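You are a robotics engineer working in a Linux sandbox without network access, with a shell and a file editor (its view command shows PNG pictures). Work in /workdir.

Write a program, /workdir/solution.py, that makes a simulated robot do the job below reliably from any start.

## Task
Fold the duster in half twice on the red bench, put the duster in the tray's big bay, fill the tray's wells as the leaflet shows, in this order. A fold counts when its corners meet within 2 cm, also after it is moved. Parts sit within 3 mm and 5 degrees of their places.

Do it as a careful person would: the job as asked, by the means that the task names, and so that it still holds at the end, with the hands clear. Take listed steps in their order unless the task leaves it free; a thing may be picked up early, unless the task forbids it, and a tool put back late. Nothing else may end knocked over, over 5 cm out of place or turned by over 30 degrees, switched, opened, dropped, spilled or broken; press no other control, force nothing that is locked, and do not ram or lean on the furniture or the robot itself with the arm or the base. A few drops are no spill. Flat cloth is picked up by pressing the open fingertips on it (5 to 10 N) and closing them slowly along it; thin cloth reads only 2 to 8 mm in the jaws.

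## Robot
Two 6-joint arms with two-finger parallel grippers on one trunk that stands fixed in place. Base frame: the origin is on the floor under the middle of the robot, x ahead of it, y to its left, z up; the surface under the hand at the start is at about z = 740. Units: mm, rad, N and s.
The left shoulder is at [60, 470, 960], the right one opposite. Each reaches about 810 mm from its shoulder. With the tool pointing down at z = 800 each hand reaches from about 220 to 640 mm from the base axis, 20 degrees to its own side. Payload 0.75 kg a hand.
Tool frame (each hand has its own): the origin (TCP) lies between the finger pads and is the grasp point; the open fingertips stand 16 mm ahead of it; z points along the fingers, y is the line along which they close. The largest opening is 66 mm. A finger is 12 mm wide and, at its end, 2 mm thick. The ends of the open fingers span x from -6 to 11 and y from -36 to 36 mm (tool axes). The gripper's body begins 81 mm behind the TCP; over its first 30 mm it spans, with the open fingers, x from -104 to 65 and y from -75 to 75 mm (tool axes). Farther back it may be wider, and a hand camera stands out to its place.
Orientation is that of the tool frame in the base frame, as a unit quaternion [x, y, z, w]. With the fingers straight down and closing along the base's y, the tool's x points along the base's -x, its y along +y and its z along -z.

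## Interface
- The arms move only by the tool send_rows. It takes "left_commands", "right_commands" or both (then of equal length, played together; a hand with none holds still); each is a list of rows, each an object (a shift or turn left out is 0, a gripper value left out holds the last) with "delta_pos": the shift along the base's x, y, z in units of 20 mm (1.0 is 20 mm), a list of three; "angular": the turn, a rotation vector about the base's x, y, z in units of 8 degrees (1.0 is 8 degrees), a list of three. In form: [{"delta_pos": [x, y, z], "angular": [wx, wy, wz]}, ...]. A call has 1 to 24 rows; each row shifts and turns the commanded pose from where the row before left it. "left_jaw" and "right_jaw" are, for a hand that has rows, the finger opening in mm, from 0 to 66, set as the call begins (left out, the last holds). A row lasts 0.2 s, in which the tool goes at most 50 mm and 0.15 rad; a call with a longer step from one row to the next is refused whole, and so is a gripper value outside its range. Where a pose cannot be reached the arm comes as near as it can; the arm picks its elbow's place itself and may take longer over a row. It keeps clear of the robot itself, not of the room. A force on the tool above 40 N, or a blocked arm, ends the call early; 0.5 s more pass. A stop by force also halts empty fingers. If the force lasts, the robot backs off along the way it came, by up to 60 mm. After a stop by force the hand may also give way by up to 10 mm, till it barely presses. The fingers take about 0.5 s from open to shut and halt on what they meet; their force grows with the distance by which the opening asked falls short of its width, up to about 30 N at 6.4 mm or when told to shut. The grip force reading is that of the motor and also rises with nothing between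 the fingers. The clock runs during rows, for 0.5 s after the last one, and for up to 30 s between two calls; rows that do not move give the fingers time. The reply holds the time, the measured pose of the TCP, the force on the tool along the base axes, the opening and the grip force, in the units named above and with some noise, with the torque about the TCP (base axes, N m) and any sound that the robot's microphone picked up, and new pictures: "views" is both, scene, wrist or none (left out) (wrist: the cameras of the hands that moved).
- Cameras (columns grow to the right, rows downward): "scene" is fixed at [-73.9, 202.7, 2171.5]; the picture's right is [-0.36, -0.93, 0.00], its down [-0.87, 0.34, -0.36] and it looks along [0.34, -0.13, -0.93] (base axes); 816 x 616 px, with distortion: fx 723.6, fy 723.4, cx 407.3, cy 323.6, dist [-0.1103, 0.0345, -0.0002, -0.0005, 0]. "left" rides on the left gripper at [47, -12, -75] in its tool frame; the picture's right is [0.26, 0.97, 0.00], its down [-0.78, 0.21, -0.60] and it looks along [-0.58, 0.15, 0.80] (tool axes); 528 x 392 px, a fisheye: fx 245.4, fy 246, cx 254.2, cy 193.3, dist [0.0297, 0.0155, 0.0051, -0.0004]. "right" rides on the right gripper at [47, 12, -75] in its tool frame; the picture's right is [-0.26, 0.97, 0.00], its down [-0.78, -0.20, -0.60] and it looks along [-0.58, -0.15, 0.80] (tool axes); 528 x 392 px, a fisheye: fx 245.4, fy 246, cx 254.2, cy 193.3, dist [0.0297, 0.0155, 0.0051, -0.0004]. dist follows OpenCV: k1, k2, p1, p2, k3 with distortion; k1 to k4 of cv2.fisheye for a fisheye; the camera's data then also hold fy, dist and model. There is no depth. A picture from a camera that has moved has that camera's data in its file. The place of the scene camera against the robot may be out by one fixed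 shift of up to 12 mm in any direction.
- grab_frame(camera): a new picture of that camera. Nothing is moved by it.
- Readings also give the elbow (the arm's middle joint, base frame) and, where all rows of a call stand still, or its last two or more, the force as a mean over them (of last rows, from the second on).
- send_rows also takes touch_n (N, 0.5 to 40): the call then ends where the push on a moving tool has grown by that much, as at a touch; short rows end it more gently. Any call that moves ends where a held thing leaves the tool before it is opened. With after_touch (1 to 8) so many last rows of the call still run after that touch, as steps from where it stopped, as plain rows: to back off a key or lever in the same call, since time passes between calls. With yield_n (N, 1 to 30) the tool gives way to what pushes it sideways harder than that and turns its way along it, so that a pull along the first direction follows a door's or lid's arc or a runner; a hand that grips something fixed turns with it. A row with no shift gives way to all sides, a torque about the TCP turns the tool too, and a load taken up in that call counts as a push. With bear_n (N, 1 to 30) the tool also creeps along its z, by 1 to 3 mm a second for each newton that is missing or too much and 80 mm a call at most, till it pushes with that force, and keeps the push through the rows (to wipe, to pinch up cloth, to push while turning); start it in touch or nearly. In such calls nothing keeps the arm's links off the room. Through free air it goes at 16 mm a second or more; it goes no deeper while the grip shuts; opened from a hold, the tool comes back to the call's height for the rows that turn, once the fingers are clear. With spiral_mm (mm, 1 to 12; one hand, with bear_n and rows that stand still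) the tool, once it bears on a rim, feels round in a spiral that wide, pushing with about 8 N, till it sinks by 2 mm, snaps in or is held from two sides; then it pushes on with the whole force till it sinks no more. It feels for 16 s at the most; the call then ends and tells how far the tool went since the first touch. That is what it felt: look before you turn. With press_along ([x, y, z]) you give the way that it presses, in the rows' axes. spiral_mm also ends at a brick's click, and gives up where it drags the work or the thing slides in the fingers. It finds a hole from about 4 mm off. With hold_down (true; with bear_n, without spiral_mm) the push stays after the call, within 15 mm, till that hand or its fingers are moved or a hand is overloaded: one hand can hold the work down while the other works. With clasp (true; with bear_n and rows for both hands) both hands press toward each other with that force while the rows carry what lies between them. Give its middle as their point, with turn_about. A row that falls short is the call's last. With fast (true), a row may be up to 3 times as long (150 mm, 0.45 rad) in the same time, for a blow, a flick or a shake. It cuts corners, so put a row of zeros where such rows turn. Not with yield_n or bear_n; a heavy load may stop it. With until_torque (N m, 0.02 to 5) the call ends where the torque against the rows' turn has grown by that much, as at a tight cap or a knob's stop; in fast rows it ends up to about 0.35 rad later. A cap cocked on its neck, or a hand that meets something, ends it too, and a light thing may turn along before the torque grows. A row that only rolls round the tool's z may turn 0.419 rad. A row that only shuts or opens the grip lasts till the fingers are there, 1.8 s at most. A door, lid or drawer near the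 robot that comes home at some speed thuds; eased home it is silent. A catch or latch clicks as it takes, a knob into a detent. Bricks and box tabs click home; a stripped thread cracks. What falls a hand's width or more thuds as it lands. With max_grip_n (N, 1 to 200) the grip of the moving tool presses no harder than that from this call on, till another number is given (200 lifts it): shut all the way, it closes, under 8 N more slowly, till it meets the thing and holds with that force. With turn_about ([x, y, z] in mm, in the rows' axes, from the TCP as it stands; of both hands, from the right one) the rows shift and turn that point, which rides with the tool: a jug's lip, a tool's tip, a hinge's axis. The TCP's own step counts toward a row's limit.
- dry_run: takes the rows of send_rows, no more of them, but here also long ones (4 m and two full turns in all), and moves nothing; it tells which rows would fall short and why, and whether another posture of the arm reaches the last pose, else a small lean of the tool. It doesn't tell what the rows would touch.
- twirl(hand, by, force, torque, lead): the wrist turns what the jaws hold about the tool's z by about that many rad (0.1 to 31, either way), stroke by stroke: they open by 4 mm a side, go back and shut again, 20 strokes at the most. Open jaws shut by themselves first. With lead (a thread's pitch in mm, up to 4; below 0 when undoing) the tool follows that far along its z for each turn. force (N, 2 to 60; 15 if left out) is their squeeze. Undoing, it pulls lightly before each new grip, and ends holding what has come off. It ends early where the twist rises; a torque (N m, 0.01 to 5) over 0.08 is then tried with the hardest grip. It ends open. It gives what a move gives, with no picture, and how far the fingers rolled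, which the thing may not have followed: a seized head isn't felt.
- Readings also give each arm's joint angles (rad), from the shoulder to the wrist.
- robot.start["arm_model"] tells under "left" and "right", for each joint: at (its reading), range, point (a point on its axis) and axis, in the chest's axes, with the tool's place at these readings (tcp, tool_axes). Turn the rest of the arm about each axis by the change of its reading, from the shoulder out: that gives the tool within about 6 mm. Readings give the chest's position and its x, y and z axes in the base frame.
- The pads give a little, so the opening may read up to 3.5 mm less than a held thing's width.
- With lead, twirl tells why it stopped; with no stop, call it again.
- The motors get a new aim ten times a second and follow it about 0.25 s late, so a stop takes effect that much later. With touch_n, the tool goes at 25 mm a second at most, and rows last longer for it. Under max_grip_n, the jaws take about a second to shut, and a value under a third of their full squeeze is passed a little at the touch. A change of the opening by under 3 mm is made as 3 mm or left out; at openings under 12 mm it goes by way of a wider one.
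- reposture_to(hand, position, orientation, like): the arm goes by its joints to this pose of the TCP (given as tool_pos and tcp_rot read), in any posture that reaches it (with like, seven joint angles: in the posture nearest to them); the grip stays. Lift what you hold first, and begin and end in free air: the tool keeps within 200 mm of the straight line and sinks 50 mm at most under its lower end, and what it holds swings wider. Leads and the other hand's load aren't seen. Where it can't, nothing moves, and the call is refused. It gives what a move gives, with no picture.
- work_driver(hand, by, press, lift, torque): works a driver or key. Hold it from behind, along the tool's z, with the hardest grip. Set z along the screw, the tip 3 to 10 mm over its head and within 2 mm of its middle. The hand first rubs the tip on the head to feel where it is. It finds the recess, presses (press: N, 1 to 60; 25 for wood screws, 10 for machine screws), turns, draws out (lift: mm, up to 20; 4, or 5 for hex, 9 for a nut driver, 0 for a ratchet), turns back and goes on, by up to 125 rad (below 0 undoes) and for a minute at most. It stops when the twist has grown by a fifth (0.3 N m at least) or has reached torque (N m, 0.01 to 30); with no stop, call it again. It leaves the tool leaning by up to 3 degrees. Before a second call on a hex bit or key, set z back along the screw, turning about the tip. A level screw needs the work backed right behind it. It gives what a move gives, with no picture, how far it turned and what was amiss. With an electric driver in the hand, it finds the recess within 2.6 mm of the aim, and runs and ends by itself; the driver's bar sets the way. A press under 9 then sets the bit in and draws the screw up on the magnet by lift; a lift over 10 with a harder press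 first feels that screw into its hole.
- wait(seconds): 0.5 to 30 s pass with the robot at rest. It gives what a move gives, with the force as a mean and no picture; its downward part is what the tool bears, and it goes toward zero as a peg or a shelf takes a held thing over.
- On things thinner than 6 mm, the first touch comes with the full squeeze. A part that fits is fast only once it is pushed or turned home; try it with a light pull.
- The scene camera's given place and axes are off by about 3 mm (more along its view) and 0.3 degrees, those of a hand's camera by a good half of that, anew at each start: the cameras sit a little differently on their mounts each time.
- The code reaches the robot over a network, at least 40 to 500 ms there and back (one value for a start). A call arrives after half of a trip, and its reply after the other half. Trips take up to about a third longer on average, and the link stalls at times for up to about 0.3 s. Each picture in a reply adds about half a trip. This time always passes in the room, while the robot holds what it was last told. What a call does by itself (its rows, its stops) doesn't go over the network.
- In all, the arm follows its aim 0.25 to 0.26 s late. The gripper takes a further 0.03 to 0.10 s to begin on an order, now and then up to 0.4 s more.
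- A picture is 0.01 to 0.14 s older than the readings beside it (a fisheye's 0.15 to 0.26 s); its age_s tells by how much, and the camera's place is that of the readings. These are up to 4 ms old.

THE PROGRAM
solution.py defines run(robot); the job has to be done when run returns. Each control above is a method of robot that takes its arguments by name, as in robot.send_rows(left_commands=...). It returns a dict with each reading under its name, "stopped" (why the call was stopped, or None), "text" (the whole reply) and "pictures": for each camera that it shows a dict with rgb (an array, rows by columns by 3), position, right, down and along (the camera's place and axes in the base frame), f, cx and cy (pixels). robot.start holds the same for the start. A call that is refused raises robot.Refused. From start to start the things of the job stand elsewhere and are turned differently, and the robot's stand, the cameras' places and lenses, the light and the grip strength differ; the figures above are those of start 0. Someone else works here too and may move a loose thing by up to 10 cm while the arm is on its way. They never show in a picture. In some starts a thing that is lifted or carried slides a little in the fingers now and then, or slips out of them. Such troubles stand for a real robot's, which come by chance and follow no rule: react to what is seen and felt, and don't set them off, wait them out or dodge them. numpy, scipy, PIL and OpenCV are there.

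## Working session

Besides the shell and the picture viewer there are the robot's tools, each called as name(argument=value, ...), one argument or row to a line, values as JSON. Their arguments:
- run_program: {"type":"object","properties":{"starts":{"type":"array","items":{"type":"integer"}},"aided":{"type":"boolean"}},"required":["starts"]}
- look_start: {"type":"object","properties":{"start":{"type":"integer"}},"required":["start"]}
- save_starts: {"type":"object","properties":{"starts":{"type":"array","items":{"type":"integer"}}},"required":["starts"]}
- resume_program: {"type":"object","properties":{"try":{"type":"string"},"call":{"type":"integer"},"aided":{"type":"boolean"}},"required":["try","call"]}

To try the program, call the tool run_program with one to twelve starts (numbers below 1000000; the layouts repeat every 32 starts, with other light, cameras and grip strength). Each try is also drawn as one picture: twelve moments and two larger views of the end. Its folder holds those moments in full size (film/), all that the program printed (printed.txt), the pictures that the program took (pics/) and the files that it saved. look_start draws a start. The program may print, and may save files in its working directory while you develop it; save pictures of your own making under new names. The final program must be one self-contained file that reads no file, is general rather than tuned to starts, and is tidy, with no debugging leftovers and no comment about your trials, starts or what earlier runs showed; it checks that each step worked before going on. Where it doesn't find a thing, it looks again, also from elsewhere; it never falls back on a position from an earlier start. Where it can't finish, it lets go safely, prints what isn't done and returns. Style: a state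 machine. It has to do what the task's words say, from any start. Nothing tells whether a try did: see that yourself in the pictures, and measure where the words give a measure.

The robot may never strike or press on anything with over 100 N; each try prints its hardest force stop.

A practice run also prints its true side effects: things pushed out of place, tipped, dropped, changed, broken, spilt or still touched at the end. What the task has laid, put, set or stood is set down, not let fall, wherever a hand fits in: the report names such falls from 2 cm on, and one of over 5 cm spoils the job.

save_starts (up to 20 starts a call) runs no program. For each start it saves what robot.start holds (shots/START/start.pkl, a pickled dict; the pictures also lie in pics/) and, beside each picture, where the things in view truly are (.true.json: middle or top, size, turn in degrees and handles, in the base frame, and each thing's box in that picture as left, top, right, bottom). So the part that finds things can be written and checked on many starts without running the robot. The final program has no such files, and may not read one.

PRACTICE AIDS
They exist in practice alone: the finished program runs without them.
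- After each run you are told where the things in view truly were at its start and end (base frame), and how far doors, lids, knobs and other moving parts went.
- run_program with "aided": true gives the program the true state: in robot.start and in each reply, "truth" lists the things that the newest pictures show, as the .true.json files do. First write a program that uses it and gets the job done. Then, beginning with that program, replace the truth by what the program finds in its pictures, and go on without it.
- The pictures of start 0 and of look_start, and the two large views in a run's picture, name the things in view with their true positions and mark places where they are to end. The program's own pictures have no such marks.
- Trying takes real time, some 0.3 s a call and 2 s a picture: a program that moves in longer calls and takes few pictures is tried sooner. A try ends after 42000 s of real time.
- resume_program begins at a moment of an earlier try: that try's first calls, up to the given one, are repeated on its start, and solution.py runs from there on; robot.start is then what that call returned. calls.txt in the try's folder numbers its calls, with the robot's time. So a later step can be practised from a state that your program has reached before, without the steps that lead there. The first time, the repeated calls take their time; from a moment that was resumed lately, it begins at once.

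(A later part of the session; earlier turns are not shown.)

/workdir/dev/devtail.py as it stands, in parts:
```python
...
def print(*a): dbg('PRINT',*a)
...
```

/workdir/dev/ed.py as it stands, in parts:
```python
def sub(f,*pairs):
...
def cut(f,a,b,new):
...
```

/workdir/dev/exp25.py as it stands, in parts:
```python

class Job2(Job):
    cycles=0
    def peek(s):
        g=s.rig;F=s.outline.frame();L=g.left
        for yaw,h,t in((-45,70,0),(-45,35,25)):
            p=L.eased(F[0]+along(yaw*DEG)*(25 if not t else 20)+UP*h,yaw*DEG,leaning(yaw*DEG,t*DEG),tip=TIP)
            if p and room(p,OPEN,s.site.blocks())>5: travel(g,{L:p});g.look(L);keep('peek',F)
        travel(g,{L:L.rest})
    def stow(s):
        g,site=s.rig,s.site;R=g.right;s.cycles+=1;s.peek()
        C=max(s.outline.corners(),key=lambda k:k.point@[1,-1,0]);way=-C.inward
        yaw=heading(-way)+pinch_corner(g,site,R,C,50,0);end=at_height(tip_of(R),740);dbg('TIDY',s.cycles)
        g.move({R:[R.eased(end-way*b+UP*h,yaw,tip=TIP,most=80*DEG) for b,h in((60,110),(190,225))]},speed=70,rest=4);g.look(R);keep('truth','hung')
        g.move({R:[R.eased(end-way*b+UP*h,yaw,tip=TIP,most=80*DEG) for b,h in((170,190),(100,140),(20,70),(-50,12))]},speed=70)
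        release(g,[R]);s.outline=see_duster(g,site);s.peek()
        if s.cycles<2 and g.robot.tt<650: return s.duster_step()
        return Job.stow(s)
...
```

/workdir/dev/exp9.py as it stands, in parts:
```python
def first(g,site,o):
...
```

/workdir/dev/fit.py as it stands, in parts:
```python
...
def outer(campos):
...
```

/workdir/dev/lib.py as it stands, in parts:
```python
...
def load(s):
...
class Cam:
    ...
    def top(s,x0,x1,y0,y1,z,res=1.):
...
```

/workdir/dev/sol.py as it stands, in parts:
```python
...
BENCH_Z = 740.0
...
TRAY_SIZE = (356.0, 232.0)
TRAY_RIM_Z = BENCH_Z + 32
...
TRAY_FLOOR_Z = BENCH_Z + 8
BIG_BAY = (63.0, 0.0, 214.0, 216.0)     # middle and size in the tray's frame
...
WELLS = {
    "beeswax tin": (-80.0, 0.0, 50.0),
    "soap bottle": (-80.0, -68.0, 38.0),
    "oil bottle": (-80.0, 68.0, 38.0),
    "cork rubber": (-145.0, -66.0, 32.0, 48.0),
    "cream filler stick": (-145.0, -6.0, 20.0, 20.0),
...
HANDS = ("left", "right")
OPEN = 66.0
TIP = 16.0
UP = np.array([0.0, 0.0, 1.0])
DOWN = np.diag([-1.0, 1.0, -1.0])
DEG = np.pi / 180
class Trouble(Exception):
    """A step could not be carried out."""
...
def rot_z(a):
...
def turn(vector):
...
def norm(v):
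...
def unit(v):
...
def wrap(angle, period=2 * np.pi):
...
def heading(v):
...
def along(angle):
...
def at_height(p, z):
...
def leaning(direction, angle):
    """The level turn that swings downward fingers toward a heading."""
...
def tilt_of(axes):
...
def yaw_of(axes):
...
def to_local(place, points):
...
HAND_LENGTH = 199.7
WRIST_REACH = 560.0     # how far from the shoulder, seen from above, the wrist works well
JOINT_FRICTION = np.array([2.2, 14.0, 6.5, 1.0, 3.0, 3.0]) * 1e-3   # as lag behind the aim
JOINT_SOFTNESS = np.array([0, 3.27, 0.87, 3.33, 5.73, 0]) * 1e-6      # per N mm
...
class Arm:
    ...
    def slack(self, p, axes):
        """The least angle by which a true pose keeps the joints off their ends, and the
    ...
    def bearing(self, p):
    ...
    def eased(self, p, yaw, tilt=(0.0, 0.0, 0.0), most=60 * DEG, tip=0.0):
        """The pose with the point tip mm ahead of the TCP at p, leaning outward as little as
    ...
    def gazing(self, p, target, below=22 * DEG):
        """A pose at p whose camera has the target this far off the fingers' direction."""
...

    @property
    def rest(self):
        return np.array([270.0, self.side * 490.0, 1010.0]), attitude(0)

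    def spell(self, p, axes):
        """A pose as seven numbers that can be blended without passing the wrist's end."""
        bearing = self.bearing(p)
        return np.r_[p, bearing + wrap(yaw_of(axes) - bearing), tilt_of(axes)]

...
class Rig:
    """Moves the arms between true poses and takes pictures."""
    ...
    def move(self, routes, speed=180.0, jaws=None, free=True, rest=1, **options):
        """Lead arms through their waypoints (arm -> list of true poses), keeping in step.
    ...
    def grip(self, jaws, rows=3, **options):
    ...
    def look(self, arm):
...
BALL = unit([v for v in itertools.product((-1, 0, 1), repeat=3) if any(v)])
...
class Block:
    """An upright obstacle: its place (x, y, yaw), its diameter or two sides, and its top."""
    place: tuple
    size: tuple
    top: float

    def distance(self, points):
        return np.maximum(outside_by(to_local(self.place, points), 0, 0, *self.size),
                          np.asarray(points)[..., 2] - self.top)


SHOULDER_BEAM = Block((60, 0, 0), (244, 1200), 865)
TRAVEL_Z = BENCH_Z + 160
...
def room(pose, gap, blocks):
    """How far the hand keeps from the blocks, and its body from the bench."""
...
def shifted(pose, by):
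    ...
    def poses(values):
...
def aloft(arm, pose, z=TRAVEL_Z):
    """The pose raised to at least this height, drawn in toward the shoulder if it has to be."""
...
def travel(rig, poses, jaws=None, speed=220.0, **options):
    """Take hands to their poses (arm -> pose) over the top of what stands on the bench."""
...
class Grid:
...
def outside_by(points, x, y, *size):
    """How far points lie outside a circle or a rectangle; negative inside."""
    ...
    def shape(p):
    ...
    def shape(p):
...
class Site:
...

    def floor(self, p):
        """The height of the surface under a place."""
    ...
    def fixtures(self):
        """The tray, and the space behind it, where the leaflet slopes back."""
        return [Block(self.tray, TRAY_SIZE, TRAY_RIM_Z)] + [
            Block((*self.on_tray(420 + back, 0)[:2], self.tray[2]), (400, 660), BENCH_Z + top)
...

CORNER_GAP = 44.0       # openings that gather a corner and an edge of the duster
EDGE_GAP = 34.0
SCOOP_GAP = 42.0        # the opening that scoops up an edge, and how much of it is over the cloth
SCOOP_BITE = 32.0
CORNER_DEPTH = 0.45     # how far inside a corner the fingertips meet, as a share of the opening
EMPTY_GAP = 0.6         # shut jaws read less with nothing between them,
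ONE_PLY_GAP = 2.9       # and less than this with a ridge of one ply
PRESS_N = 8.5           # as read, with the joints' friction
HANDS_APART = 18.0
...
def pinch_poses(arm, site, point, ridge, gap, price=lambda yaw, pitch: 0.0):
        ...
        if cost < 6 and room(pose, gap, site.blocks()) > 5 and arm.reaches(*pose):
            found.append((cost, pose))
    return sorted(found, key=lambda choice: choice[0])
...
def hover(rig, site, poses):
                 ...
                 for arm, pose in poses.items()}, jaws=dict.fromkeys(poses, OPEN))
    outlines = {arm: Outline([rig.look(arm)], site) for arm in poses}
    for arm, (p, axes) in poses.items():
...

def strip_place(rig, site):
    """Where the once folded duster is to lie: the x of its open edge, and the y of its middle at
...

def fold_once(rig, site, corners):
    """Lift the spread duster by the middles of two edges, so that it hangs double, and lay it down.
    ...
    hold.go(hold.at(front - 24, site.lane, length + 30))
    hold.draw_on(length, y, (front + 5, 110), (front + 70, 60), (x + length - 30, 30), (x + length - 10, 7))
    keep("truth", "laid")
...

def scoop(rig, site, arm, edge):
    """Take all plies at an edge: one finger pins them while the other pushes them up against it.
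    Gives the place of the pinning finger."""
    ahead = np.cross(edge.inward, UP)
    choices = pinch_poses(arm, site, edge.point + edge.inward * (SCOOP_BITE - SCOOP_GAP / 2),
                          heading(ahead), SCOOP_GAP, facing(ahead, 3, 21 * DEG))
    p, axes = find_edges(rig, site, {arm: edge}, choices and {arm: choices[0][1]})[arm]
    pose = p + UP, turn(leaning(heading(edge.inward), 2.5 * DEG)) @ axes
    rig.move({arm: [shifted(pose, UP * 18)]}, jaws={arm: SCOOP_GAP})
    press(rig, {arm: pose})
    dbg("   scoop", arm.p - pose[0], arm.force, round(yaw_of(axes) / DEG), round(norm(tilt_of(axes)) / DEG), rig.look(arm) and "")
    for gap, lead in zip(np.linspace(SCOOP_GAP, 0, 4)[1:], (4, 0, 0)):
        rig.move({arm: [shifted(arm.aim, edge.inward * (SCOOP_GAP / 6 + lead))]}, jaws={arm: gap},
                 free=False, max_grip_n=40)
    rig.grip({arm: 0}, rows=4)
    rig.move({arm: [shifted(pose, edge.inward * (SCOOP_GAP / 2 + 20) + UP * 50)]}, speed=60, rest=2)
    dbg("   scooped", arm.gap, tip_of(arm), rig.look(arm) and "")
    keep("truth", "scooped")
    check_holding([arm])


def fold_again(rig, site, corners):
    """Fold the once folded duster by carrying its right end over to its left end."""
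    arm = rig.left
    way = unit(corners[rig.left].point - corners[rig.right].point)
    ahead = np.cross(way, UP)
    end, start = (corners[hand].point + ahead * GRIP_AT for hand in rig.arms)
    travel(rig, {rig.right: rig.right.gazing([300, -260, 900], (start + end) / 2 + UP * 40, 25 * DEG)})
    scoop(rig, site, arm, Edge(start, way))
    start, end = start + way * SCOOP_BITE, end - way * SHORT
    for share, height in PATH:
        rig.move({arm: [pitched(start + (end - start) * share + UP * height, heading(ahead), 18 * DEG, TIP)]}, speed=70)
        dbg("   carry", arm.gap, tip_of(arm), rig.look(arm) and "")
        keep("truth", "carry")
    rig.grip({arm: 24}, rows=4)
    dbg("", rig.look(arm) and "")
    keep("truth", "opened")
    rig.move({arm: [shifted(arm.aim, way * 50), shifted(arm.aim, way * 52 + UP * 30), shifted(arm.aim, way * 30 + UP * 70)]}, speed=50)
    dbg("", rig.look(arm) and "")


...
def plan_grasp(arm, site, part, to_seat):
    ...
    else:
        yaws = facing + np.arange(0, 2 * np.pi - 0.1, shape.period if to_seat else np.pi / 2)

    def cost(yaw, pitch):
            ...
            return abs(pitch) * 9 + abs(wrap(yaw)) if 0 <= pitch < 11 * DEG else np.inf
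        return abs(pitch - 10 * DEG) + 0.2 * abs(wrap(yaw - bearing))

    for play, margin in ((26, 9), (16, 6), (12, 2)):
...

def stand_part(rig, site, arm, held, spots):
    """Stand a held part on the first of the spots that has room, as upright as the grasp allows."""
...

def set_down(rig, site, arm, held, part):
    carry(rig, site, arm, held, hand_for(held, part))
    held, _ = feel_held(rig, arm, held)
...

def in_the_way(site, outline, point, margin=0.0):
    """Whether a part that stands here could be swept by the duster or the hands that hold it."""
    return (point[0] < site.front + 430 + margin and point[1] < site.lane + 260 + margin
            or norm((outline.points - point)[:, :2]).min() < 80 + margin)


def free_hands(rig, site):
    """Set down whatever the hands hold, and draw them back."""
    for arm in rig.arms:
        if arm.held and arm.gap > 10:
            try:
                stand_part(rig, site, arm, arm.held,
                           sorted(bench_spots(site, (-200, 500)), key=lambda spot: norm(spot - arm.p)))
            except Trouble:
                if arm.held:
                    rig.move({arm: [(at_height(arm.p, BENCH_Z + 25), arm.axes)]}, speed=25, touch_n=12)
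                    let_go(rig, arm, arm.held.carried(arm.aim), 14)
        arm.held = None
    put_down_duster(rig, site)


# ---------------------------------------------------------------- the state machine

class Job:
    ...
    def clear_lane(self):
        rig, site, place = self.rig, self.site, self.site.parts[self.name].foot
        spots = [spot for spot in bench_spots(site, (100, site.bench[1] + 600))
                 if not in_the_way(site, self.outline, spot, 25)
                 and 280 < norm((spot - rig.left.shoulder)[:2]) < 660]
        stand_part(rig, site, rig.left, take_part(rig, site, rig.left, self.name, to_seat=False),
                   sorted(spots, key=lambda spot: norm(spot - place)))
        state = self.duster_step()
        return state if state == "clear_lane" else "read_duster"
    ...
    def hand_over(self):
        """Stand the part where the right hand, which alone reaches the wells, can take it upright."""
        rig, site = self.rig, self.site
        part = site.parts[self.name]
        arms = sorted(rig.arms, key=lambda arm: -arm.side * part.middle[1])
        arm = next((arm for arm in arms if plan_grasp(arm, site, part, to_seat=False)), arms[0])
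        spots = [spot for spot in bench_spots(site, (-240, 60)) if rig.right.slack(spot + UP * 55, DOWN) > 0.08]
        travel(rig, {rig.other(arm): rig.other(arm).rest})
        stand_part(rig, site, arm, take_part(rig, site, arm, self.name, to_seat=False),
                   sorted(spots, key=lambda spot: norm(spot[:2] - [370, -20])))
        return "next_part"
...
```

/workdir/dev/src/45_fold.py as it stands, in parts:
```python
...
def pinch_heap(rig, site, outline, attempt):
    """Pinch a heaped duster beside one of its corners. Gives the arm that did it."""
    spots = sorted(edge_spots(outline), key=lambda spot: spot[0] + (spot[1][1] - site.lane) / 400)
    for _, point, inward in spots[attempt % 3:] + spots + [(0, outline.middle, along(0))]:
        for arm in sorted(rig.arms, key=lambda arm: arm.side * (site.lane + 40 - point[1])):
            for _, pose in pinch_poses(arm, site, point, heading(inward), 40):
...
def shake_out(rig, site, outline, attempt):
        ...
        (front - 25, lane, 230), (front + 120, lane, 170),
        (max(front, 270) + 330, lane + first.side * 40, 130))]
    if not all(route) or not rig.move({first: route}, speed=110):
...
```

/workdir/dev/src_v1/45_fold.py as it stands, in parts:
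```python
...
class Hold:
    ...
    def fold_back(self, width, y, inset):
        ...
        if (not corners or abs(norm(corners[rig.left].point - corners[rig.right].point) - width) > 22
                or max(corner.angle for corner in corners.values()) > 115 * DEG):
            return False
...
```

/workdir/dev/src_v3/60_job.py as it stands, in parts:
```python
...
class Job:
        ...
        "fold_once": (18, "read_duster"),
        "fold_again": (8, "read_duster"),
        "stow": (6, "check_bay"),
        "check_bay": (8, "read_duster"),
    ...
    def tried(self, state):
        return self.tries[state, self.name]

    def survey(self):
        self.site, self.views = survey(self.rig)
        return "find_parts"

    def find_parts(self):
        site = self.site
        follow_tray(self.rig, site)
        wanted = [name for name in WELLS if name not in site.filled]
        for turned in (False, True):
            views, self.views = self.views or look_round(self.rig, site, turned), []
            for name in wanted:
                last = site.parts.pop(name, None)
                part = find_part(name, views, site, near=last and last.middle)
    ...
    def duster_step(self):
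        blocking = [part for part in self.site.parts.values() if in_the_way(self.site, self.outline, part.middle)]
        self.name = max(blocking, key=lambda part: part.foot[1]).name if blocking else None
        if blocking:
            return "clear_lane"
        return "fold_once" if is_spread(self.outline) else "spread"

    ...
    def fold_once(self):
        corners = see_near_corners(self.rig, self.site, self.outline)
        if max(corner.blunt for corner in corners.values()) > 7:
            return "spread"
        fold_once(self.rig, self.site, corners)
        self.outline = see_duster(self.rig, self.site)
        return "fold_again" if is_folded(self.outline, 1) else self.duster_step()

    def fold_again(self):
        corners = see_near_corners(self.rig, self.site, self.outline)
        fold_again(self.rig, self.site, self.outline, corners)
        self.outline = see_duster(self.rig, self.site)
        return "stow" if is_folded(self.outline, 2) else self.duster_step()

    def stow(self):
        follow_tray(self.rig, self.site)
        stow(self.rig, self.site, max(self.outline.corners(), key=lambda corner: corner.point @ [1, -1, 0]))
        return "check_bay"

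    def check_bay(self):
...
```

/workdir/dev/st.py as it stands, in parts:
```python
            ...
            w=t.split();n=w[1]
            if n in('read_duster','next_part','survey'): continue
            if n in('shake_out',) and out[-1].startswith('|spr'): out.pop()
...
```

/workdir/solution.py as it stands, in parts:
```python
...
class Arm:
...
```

```bash
cd /workdir/dev; grep -v "^\[[0-9]*\] *\(TRUTH\|frame\)" ../runs/040_start3/log.txt | awk -F'[][]' '$2>=38 && $2<=135' | sed 's/  */ /g' | cut -c1-190
```

```text
[38] fine [594. -98.8 0. ] [ 473. -405.4 0. ] [1.2 2.1 1.8 2. 1.5 1.1 1.4 1.7 1.1 2.1 1.7 1.4 2.3 1.2 1.5 1.5 1.6 3.4 1.3 3.1 1.5 1.3 1.2 2. ] [ 0.7 -2.4 3.6 0.3 -0.1 -0. ] [ 0.9 -0. 0.3 -2.
[38] STATE find_parts None call 38 t 56
[39] tray check [ 5. -2.6 1.8]
[39] find beeswax tin 0.78 0.62 [446.1 164.6 740. ] 0 96
[39] find soap bottle 0.71 0.63 [308.6 291.1 740. ] 0 87
[39] find oil bottle 0.65 0.64 [702.5 302.4 740. ] 0 92
[39] find cork rubber 0.84 0.69 [488.2 239.4 740. ] 0 104
[39] find cream filler stick 0.65 0.78 [661.4 166.2 740. ] 0 -167
[39] find red filler stick 0.71 0.60 [643.5 241. 740. ] 0 74
[39] find black filler stick 0.54 0.66 [589.5 153.9 740. ] 0 130
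[39] STATE read_duster None call 39 t 56
[45] see 0.27 [133.4 287. ] [(635, -190, 85), (448, 30, 46)]
[45] STATE clear_lane soap bottle call 45 t 77
[48] find soap bottle 0.81 0.75 [309.7 290.5 740. ] 0 92
[50] find soap bottle 0.85 0.71 [309.9 290.4 740. ] 0 77
[54] grasp soap bottle left 33.40 35.95 [1.5 1.6 0. ] -40.00 10.00
[55] carry 7 [14, 14, 14, 14]
[57] set down [ 9.4 -0.1 53.3] [ -39.6 -164.9 2.8] [318.6 340. 740. ]
[59] down [ 1. -0.6 0.6] [-2.5 1.2 18.7]
[62] find soap bottle 0.83 0.68 [319.4 339.6 740. ] 0 100
[62] STATE clear_lane red filler stick call 62 t 98
[66] find red filler stick 0.79 0.83 [643.9 239.9 740. ] 0 85
[69] find red filler stick 0.84 0.71 [643.9 240.4 740. ] 0 87
[73] grasp red filler stick left 16.80 18.00 [ 2.1 -0.1 0.6] -2.79 15.00
[74] carry 8 [14, 14, 14, 14, 14, 14]
[76] set down [13.2 0.2 47. ] [ -2.1 -165.5 0.1] [618.6 340. 740. ]
[78] down [0.7 0.2 5.9] [ 0.5 -0.8 1.9]
[81] find red filler stick 0.82 0.71 [619.4 339.9 740. ] 0 169
[81] STATE clear_lane cork rubber call 81 t 121
[84] find cork rubber 0.87 0.74 [487.1 240.9 740. ] 0 101
[86] find cork rubber 0.90 0.71 [487.8 241.1 740. ] 0 102
[90] grasp cork rubber left 44.90 46.00 [ 0.2 -0.1 -1.4] 11.75 10.00
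[91] carry 13 [14, 14, 14, 14, 14, 14]
[93] set down [ 7.1 0.2 41.9] [ -1.1 -169.9 0.1] [478.6 340. 740. ]
[96] down [ 0.3 -0.8 -0.7] [-0.2 -0.1 12.3]
[99] find cork rubber 0.91 0.78 [478.2 339.3 740. ] 0 -107
[99] STATE clear_lane cream filler stick call 99 t 143
[103] find cream filler stick 0.82 0.91 [659.8 166.1 740. ] 0 107
[105] find cream filler stick 0.86 0.91 [659.5 166.2 740. ] 0 108
[110] grasp cream filler stick left 16.80 18.00 [-0.4 0.7 -5.1] -162.14 45.00
[111] PRINT clear_lane: there is no room to stand the cream filler stick
[112] >> stopped in row 4 (left hand): the force on the tool changed by as much as was asked; the commanded pose now lies on the row's line, as far along as the tool got
[118] STATE find_parts cream filler stick call 118 t 180
[119] tray check [ 5. 1.4 -2.2]
[130] find beeswax tin 0.82 0.84 [446.4 164.7 740. ] 0 94
[130] find soap bottle 0.74 0.76 [318.7 339.8 740. ] 0 86
[130] find oil bottle 0.67 0.74 [705. 302. 740.] 0 95
[130] find cork rubber 0.89 0.75 [478. 339.3 740. ] 0 -107
[130] find cream filler stick 0.67 0.94 [664.8 166. 740. ] 0 109
[130] find red filler stick 0.68 0.67 [620.2 340. 740. ] 0 178
[130] find black filler stick 0.54 0.81 [590. 153.3 740. ] 0 111
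[130] STATE read_duster None call 130 t 192
[135] see 0.27 [132.9 286.8] [(636, -187, 82), (448, 31, 42)]
[135] STATE clear_lane cream filler stick call 135 t 203
[135] PRINT clear_lane: the left hand has no way to grasp the cream filler stick
[135] STATE find_parts cream filler stick call 135 t 203
```

```bash
cd /workdir/dev; python3 - <<'E'
from ed import *
sub('src/20_arm.py','WRIST_REACH = 560.0     # how far from the shoulder, seen from above, the wrist works well\n','')
sub('src/00_head.py','OPEN = 66.0','LEFT_SHOULDER = np.array([60.0, 470.0])\nWRIST_REACH = 560.0     # how far from its shoulder, seen from above, a wrist works well\nOPEN = 66.0')
sub('src/35_survey.py','''    def floor(self, p):''','''    @property
    def strip(self):
        """Where the once folded duster is laid: the x of its open edge, and the y of its middle at
        which the left hand just reaches its right end."""
        x = self.front + 25
        return x, LEFT_SHOULDER[1] - np.sqrt(WRIST_REACH ** 2 - (x - LEFT_SHOULDER[0]) ** 2) + DUSTER / 2 - 8

    def floor(self, p):''','[Block(self.tray, TRAY_SIZE, TRAY_RIM_Z)]','[Block(self.tray, TRAY_SIZE, TRAY_RIM_Z, BIG_BAY)]')
sub('src/27_room.py','''its diameter or two sides, and its top."""''','''its diameter or two sides, its top, and the
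    middle and size of a hollow in it."""''','''    top: float

    def distance(self, points):
        return np.maximum(outside_by(to_local(self.place, points), 0, 0, *self.size),
                          np.asarray(points)[..., 2] - self.top)
''','''    top: float
    hollow: tuple = None

    def distance(self, points):
        points = to_local(self.place, points)
        beyond = np.maximum(outside_by(points, 0, 0, *self.size), points[..., 2] - self.top)
        return np.maximum(beyond, -outside_by(points, *self.hollow)) if self.hollow else beyond
''')
cut('src/45_fold.py','def strip_place','def fold_once','')
sub('src/45_fold.py','strip_place(rig, site)','site.strip','(x + length - 30, 30), (x + length - 10, 7)','(x + length - 25, 30), (x + length - 4, 7)')
cut('src/45_fold.py','def scoop',None,'''def scoop(rig, site, arm, edge):
    """Take all plies at an edge: one finger pins them while the other pushes them up against it."""
    ahead = np.cross(edge.inward, UP)
    choices = pinch_poses(arm, site, edge.point + edge.inward * (SCOOP_BITE - SCOOP_GAP / 2),
                          heading(ahead), SCOOP_GAP, facing(ahead, 3, 21 * DEG))
    p, axes = find_edges(rig, site, {arm: edge}, choices and {arm: choices[0][1]})[arm]
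    pose = p + UP, turn(leaning(heading(edge.inward), 2.5 * DEG)) @ axes
    rig.move({arm: [shifted(pose, UP * 18)]}, jaws={arm: SCOOP_GAP})
    press(rig, {arm: pose})
    dbg("   scoop", arm.p - pose[0], arm.force, round(yaw_of(axes) / DEG), round(norm(tilt_of(axes)) / DEG), rig.look(arm) and "")
    for gap, lead in zip(np.linspace(SCOOP_GAP, 0, 4)[1:], (4, 0, 0)):
        rig.move({arm: [shifted(arm.aim, edge.inward * (SCOOP_GAP / 6 + lead))]}, jaws={arm: gap},
                 free=False, max_grip_n=40)
    rig.grip({arm: 0}, rows=4)


def fold_again(rig, site, corners):
    """Fold the once folded duster: the left hand carries its right end over to its left end and
    wipes it flat, while the right hand watches that no ply stays behind."""
    arm, watcher = rig.arms
    way = unit(corners[arm].point - corners[watcher].point)
    ahead = np.cross(way, UP)
    edge = Edge(corners[watcher].point + ahead * 65, way)
    start, end = edge.point + way * SCOOP_BITE, corners[arm].point + ahead * 65 - way * (SCOOP_BITE + 4)
    arc = [arm.eased(start + (end - start) * share + UP * (9 + 96 * np.sin(share * np.pi) ** 0.8), heading(ahead),
                     leaning(heading(ahead), 18 * DEG) + leaning(heading(way), 10 * DEG * share), tip=TIP)
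           for share in np.linspace(0, 1, 11)]
    lookout = watcher.gazing(edge.point - way * 210 + UP * 160, edge.point)
    if not all(arc) or not lookout:
        raise Trouble("the folded duster lies out of reach")
    travel(rig, {watcher: lookout})
    scoop(rig, site, arm, edge)
    rig.move({arm: arc[1:6]}, speed=70, rest=2)
    whole = Outline([rig.look(watcher)], site).shows_bench(
        corners[watcher].point + (way + ahead) * 30 + BALL * 14).mean() > 0.7
    dbg("   carried", arm.gap, whole)
    keep("truth", "carried")
    rig.move({arm: arc[6:] if whole else arc[4::-1]}, speed=70)
    dbg("   down", tip_of(arm) - end, rig.look(arm) and "")
    check_holding([arm])
    rig.grip({arm: 18}, rows=4)
    wipe = way * (42 if whole else -20)
    rig.move({arm: [shifted(arm.aim, wipe), aloft(arm, shifted(arm.aim, wipe + UP * 50), 0)]}, speed=50)
    dbg("   wiped", rig.look(arm) and "")
    if not whole:
        raise Trouble("a ply of the duster stayed behind")


def draw_near(rig, site, corner):
    """Have the left hand draw the folded duster by its closed corner into the right hand's reach."""
    arm = rig.left
    pinch_corner(rig, site, arm, corner, PACKET_GAP, backward=0)
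    rig.move({arm: [arm.eased(at_height(tip_of(arm) + [10, -110, 0], BENCH_Z + 14), yaw_of(arm.axes), tip=TIP)]},
             speed=60)
    release(rig, [arm])


def stow(rig, site, corner):
    """Draw the folded duster over the tray's rim into the big bay, by its closed corner."""
    arm, way = rig.right, along(site.tray[2] - np.pi / 4)
    yaw = heading(-way) + pinch_corner(rig, site, arm, corner, PACKET_GAP, backward=0)
    end = site.on_tray(*BIG_BAY[:2], TRAY_FLOOR_Z) + way * 94
    route = [arm.eased(end - way * back + UP * height, yaw, tip=TIP)
             for back, height in ((280, 55), (200, 62), (120, 62), (50, 45), (0, 14))
             if back < max((end - tip_of(arm)) @ way, 60)]
    if not all(route) or not rig.move({arm: route}, speed=60):
        raise Trouble("the duster could not be drawn into the tray")
    check_holding([arm])
    release(rig, [arm])
''')
sub('src/43_pinch.py','''CORNER_GAP = 44.0       # openings that gather a corner and an edge of the duster
EDGE_GAP = 34.0
''','''CORNER_GAP = 44.0       # openings that gather a corner, an edge and the twice folded duster
EDGE_GAP = 34.0
PACKET_GAP = 50.0
''','''EMPTY_GAP = 0.6         # shut jaws read less with nothing between them,
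ONE_PLY_GAP = 2.9       # and less than this with a ridge of one ply
''','''EMPTY_GAP = 0.6         # shut jaws read less with nothing between them
''','''            found.append((cost, pose))''','''            found.append((cost + 8 * max(0, 0.12 - arm.slack(*pose)), pose))''',
'''    outlines = {arm: Outline([rig.look(arm)], site) for arm in poses}''','''    outlines = {arm: Outline([rig.look(arm)], site, site.floor(p) + CLOTH_Z - BENCH_Z)
                for arm, (p, _) in poses.items()}''')
sub('src/55_parts.py','''        yaws = facing + np.arange(0, 2 * np.pi - 0.1, shape.period if to_seat else np.pi / 2)
''','''        yaws = facing + np.arange(0, 2 * np.pi - 0.1, shape.period / (1 if to_seat else 2))
''','''        return abs(pitch - 10 * DEG) + 0.2 * abs(wrap(yaw - bearing))
''','''        by_edges = not shape.round and abs(wrap(yaw - facing, np.pi / 2)) > 0.1
        return abs(pitch - 10 * DEG) + 0.2 * abs(wrap(yaw - bearing)) + by_edges if pitch > -0.3 else np.inf
''')
cut('src/55_parts.py','def stand_part','def set_down','''def plan_stand(arm, site, held, grasp, spots):
    """The held part stood upright on the first of the spots that has room for it, or None."""
    blocks = site.blocks(but=held.name)
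    now = held.carried(grasp)
    righting = turn(unit(np.cross(now.axes[:, 2], UP)) * now.lean) @ now.axes
    own_yaw = yaw_of(righting @ held.axes.T)
    for clearance, spot in itertools.product((62, 46), spots):
        if site.floor(spot) > BENCH_Z or min(block.distance(spot) for block in blocks) < clearance:
            continue
        for swing in sorted(np.arange(-160, 161, 20) * DEG, key=abs):
            part = Part(held.name, spot, rot_z(arm.bearing(spot) + swing - own_yaw) @ righting)
            pose = hand_for(held, part)
            if room(pose, arm.gap + 20, blocks) > 10 and arm.slack(*pose) > 0.05:
                return part
    return None


def stand_part(rig, site, arm, held, spots):
    part = plan_stand(arm, site, held, arm.aim, spots)
    if part is None:
        raise Trouble(f"there is no room to stand the {held.name}")
''')
sub('src/55_parts.py','def set_down(rig, site, arm, held, part):\n','')
cut('src/60_job.py','def in_the_way','def free_hands','''def in_the_way(site, outline, point, margin=0.0):
    """Whether a part that stands here could be swept by the duster or the hands that hold it."""
    x, y = point[:2] - margin
    return (x < site.front + 400 and y < site.lane + 260
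            or x < site.front + 250 and y < site.strip[1] + DUSTER / 2 + 80
            or norm((outline.points - point)[:, :2]).min() < 80 + margin)


def side_spots(site, outline, part):
    """Places to the left of the duster's way, the nearest to a part first."""
    return sorted((spot for spot in bench_spots(site, (100, site.bench[1] + 605))
                   if not in_the_way(site, outline, spot, 15) and 250 < norm(spot[:2] - LEFT_SHOULDER) < 660),
                  key=lambda spot: norm(spot - part.foot))


def middle_spots(rig, site):
    """Places where the right hand can take a part upright, the best for both hands first."""
    return sorted((spot for spot in bench_spots(site, (-240, 60)) if rig.right.slack(spot + UP * 55, DOWN) > 0.08),
                  key=lambda spot: norm(spot[:2] - [370, -20]))


''')
sub('src/60_job.py','''        rig, site, place = self.rig, self.site, self.site.parts[self.name].foot
        spots = [spot for spot in bench_spots(site, (100, site.bench[1] + 600))
                 if not in_the_way(site, self.outline, spot, 25)
                 and 280 < norm((spot - rig.left.shoulder)[:2]) < 660]
        stand_part(rig, site, rig.left, take_part(rig, site, rig.left, self.name, to_seat=False),
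                   sorted(spots, key=lambda spot: norm(spot - place)))
''','''        rig, site = self.rig, self.site
        stand_part(rig, site, rig.left, take_part(rig, site, rig.left, self.name, to_seat=False),
                   side_spots(site, self.outline, site.parts[self.name]))
''','''        spots = [spot for spot in bench_spots(site, (-240, 60)) if rig.right.slack(spot + UP * 55, DOWN) > 0.08]
''','','''take_part(rig, site, arm, self.name, to_seat=False),
                   sorted(spots, key=lambda spot: norm(spot[:2] - [370, -20])))''','''take_part(rig, site, arm, self.name, to_seat=False), middle_spots(rig, site))''')
E
./build.sh; cat > t8.py <<'E'
import sys,types,time
from lib import *
from sol import *
for s in map(int,sys.argv[1:]):
    d,T=load(s);g=Rig(types.SimpleNamespace(start=d));L,R=g.arms;t0=time.time()
    site=Site(np.r_[T['red bench']['top'][:2],0],np.r_[T['wooden kit tray']['centre'][:2],0])
    for n in WELLS:
        if n in T: site.parts[n]=Part(n,at_height(T[n]['centre'],740),rot_z((T[n]['yaw']+90)*DEG))
    o=types.SimpleNamespace(points=np.array(T['duster']['own_corners']+[T['duster']['centre']],float))
    out=[]
    def mv(n,spots,arm=L):
        p=site.parts[n];pl=plan_grasp(arm,site,p,False)
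        if not pl: out.append('NOGRASP:%s%s'%(n[:3],p.foot[:2].astype(int)));return
        held=p.within(pl[0]);arm.gap=width_along(p,pl[0][1][:,1]);q=plan_stand(arm,site,held,pl[0],spots)
        if not q: out.append('NOROOM:'+n[:3]);return
        start,goal=pl[0],hand_for(held,q);aside=np.cross(UP,unit(goal[0]-start[0]))
        rs=list(filter(None,(low_route(arm,site,held,start,goal,start[0]+(goal[0]-start[0])*sh+aside*by) for sh,by in [(0.5,0)]+list(itertools.product((0.1,0.5,0.95),(-140,-70,70,140))))))
        h=max(int(held.carried(x).foot[2]-740) for x in min(rs,key=lambda r:r[0])[1]) if rs else 999
        lean=round(norm(tilt_of(pl[0][1]))/DEG);diag=not p.shape.round and abs(wrap(yaw_of(pl[0][1])-heading(p.axes[:,0]),np.pi/2))>.1
        out.append(n[:2]+(':%d'%lean if lean>30 else '')+('D' if diag else '')+('^%d'%h if h>30 else '')+('t' if pl[1]<min(66,max(p.shape.size)+26) else ''));site.parts[n]=q;return 1
    skip=[]
    while 1:
        b=[p for p in site.parts.values() if in_the_way(site,o,p.middle) and p.name not in skip]
        if not b: break
        n=max(b,key=lambda p:p.foot[1]).name
        if not mv(n,side_spots(site,o,site.parts[n])): skip.append(n)
    out.append('|')
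    for n in WELLS:
        if n not in site.parts: continue
        if mv(n,middle_spots(g,site)) and not plan_grasp(R,site,site.parts[n],True): out.append('NOSEAT')
        site.parts[n]=seated(site,n)
    print(s,' '.join(out),flush=True)
E
(python3 t8.py $(seq 0 15) > /tmp/o1 2>&1 & python3 t8.py $(seq 16 31) > /tmp/o2 2>&1; wait); cat /tmp/o1 /tmp/o2
```

```text
0 re so be | be so oi co cr re bl
1 cr be | be so oi co cr re:40 bl
2 oi bl so^42 | be so oi NOGRASP:cor[761 399] cr re bl
3 so co be bl | be so oi^76 co cr:40 re bl
4 bl oi co cr be so^76 | be so oi co cr re bl
5 bl cr | be^56 so oi co cr re bl
6 co so cr bl^42 be^76 re | be^76 so oi co cr re bl
7 cr be re so^56 bl | be so oi co cr re bl
8 re bl be co | be so oi co cr:35 re bl
9 co so be:45^76 blD oi^76 | be^76 so oi^76 co cr re bl
10 bl re | be so oi:35 co cr re bl
11 co re be^76 oi | be^76 so oi co cr:35D re bl:35
12 bl re oi^76 be | be so oi^76 co cr re bl
13 bl re so be | be^76 so^76 oi co cr re bl
14 so oi re be^110 cr bl^76 | be^110 so oi co cr re bl
15 cr be co | be so oi:35 co cr re bl
16 oi co re^42 | be so oi co cr re bl
17 so cr bl be | be so oi:35 co cr re bl
18 oi co re bl:40^76 | be so^76 oi co cr:40 re bl
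19 oi re co cr bl be^76 | be^76 so oi co cr re bl
20 be so | be so oi co cr re bl
21 bl co cr so:45^110 be | be so oi co cr re bl
22 | be so oi co cr re bl
23 so co re be | be so oi co cr re bl
24 co be re cr | be so oi co cr re bl
25 bl re cr oi be | be so oi co cr re bl
26 oi re cr | be so oi co cr re
27 oi re cr^76 so be^76 | be^76 so oi co cr re bl
28 re co bl^76 | be so oi:40 co cr re bl
29 re cr^56 oi bl so be^110 | be^76 so oi co cr re bl
30 oi re co^76 cr | be so oi co cr re bl
31 oi bl cr^56 | be so oi co cr re bl
```

```bash
cd /workdir/dev; python3 - <<'E'
from ed import *
sub('src/60_job.py','''    """Places to the left of the duster's way, the nearest to a part first."""
''','''    """Places to the left of the duster's way for a part; those that are packed last go farthest."""
    wish = part.foot[0], 340 if part.shape.round else 470
''','key=lambda spot: norm(spot - part.foot))','key=lambda spot: norm(spot[:2] - wish))',
'''        blocking = [part for part in self.site.parts.values() if in_the_way(self.site, self.outline, part.middle)]
        self.name = max(blocking, key=lambda part: part.foot[1]).name if blocking else None
        if blocking:
            return "clear_lane"
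''','''        site = self.site
        self.name = next((part.name for part in sorted(site.parts.values(), key=lambda p: (p.shape.round, -p.foot[1]))
                          if in_the_way(site, self.outline, part.middle)
                          and plan_grasp(self.rig.left, site, part, to_seat=False)), None)
        if self.name:
            return "clear_lane"
''')
sub('src/55_parts.py','''    else:
        yaws = facing + np.arange(0, 2 * np.pi - 0.1, shape.period / (1 if to_seat else 2))
''','''    elif to_seat:
        yaws = facing + np.arange(0, 2 * np.pi - 0.1, shape.period)
    else:
        slant = np.arctan2(*shape.size)
        yaws = facing + np.add.outer((0, np.pi), (0, np.pi / 2, slant, -slant)).ravel()
''')
sub('t8.py','max(b,key=lambda p:p.foot[1])','min(b,key=lambda p:(p.shape.round,-p.foot[1]))')
E
./build.sh; (python3 t8.py $(seq 0 15) > /tmp/o1 2>&1 & python3 t8.py $(seq 16 31) > /tmp/o2 2>&1; wait); cat /tmp/o1 /tmp/o2 | grep "\^\|NO\|D"
```

```text
2 bl oi so | be so oi co:40D cr re bl
4 bl co crD^42 oi be so | be so oi co cr re bl
6 co cr bl re so be^56 | be^76 so oi co cr re bl
7 cr re bl^56 be so^56 | be so oi co cr re bl
8 re bl co^56 be | be so oi co cr:35 re bl
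9 co blD so be:45 oi | be^76 so oi co cr re bl
11 co re be oi | be so oi co cr:35D re bl:35
14 re cr bl so oi be^42 | be^56 so oi co cr re bl
16 co re^76 oi | be so oi co cr re bl
18 co re bl:40^56 oi | be so oi co cr:40 re bl
21 bl co cr so:45^110 be | be so oi co^76 cr re bl
25 bl re cr oi be^76 | be^76 so oi co cr re bl
27 re cr oi so be^76 | be^76 so oi co cr re bl
29 re cr bl oi so be^56 | be so oi co cr re bl
30 re^76 co^56 cr oi | be so oi co cr re bl
```

```bash
cd /workdir/dev; python3 - <<'E'
from ed import *
sub('src/45_fold.py','''    """Pinch a heaped duster beside one of its corners. Gives the arm that did it."""
    spots = sorted(edge_spots(outline), key=lambda spot: spot[0] + (spot[1][1] - site.lane) / 400)
    for _, point, inward in spots[attempt % 3:] + spots + [(0, outline.middle, along(0))]:
''','''    """Pinch a heaped duster beside one of its corners; a tight bundle, whose sides are creases,
    at the corner that it has trailed. Gives the arm that did it."""
    spots = sorted(edge_spots(outline), key=lambda spot: spot[0] + (spot[1][1] - site.lane) / 400)
    spots = spots[attempt % 3:] + spots + [(0, outline.middle, along(0))]
    if outline.box()[1] < 0.8 * DUSTER and attempt % 4:
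        spots = [(0, corner.point + corner.inward * 18, corner.inward)
                 for corner in sorted(outline.corners(), key=lambda corner: corner.point @ [3, -1, 0])] + spots
    for _, point, inward in spots:
''','(max(front, 270) + 330, lane + first.side * 40, 130)','(max(front, 270) + 315, lane + first.side * 40, 140)')
sub('src/60_job.py','''        return self.tries[state, self.name]
''','''        return self.tries[state, self.name]

    def closed_corner(self):
        """The corner of the twice folded duster in which its creases meet."""
        return max(self.outline.corners(), key=lambda corner: corner.point @ [1, -1, 0])
''','''        stow(self.rig, self.site, max(self.outline.corners(), key=lambda corner: corner.point @ [1, -1, 0]))
        return "check_bay"
''','''        if min(corner_poses(rig.right, site, self.closed_corner(), PACKET_GAP, 0), default=[9])[0] > 2:
            draw_near(rig, site, self.closed_corner())
            return "check_packet"
        stow(rig, site, self.closed_corner())
        return "check_bay"
'''.replace('min(corner_poses(rig.right, site, self.closed_corner(), PACKET_GAP, 0), default=[9])[0] > 2','all(cost > 2 for cost, _ in corner_poses(rig.right, site, self.closed_corner(), PACKET_GAP, 0))'),
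'''    def stow(self):
        follow_tray(self.rig, self.site)
''','''    def stow(self):
        rig, site = self.rig, self.site
        follow_tray(rig, site)
''','''        fold_again(self.rig, self.site, self.outline, corners)
        self.outline''','''        fold_again(self.rig, self.site, corners)
        return "check_packet"

    def check_packet(self):
        self.outline''','''        fold_once(self.rig, self.site, corners)
        self.outline''','''        fold_once(self.rig, self.site, corners)
        return "check_strip"

    def check_strip(self):
        self.outline''','''        "fold_again": (8, "read_duster"),
''','''        "check_strip": (18, "read_duster"),
        "fold_again": (12, "check_strip"),
        "check_packet": (12, "read_duster"),
''','corners.values()) > 7','corners.values()) > 11')
open('exp25.py','w').write('''
class Job2(Job):
    def peek(s):
        g=s.rig;F=s.outline.frame();L=g.left
        for yaw,h,t,d in((-45,60,0,25),(-75,30,14,15)):
            p=L.eased(F[0]+along(yaw*DEG)*d+UP*h,yaw*DEG,leaning(yaw*DEG,t*DEG),tip=TIP,most=0)
            if p and room(p,OPEN,s.site.blocks())>5: travel(g,{L:p});g.look(L);keep('peek',F)
        travel(g,{L:L.rest})
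    def stow(s):
        s.peek()
        if s.rig.robot.tt<LIMIT: return s.duster_step()
        return Job.stow(s)
    def read_duster(s): return 'done' if s.rig.robot.tt>LIMIT+700 else Job.read_duster(s)
LIMIT=520
def run(robot): Job2(robot).work()
''')
sub('st.py',"'read_duster','next_part','survey'","'read_duster','next_part','survey','check_strip','check_packet'")
E
./build.sh exp25.py; python3 -c "
import ast;ast.parse(open('/workdir/solution.py').read())"
```

```text
(no output)
```

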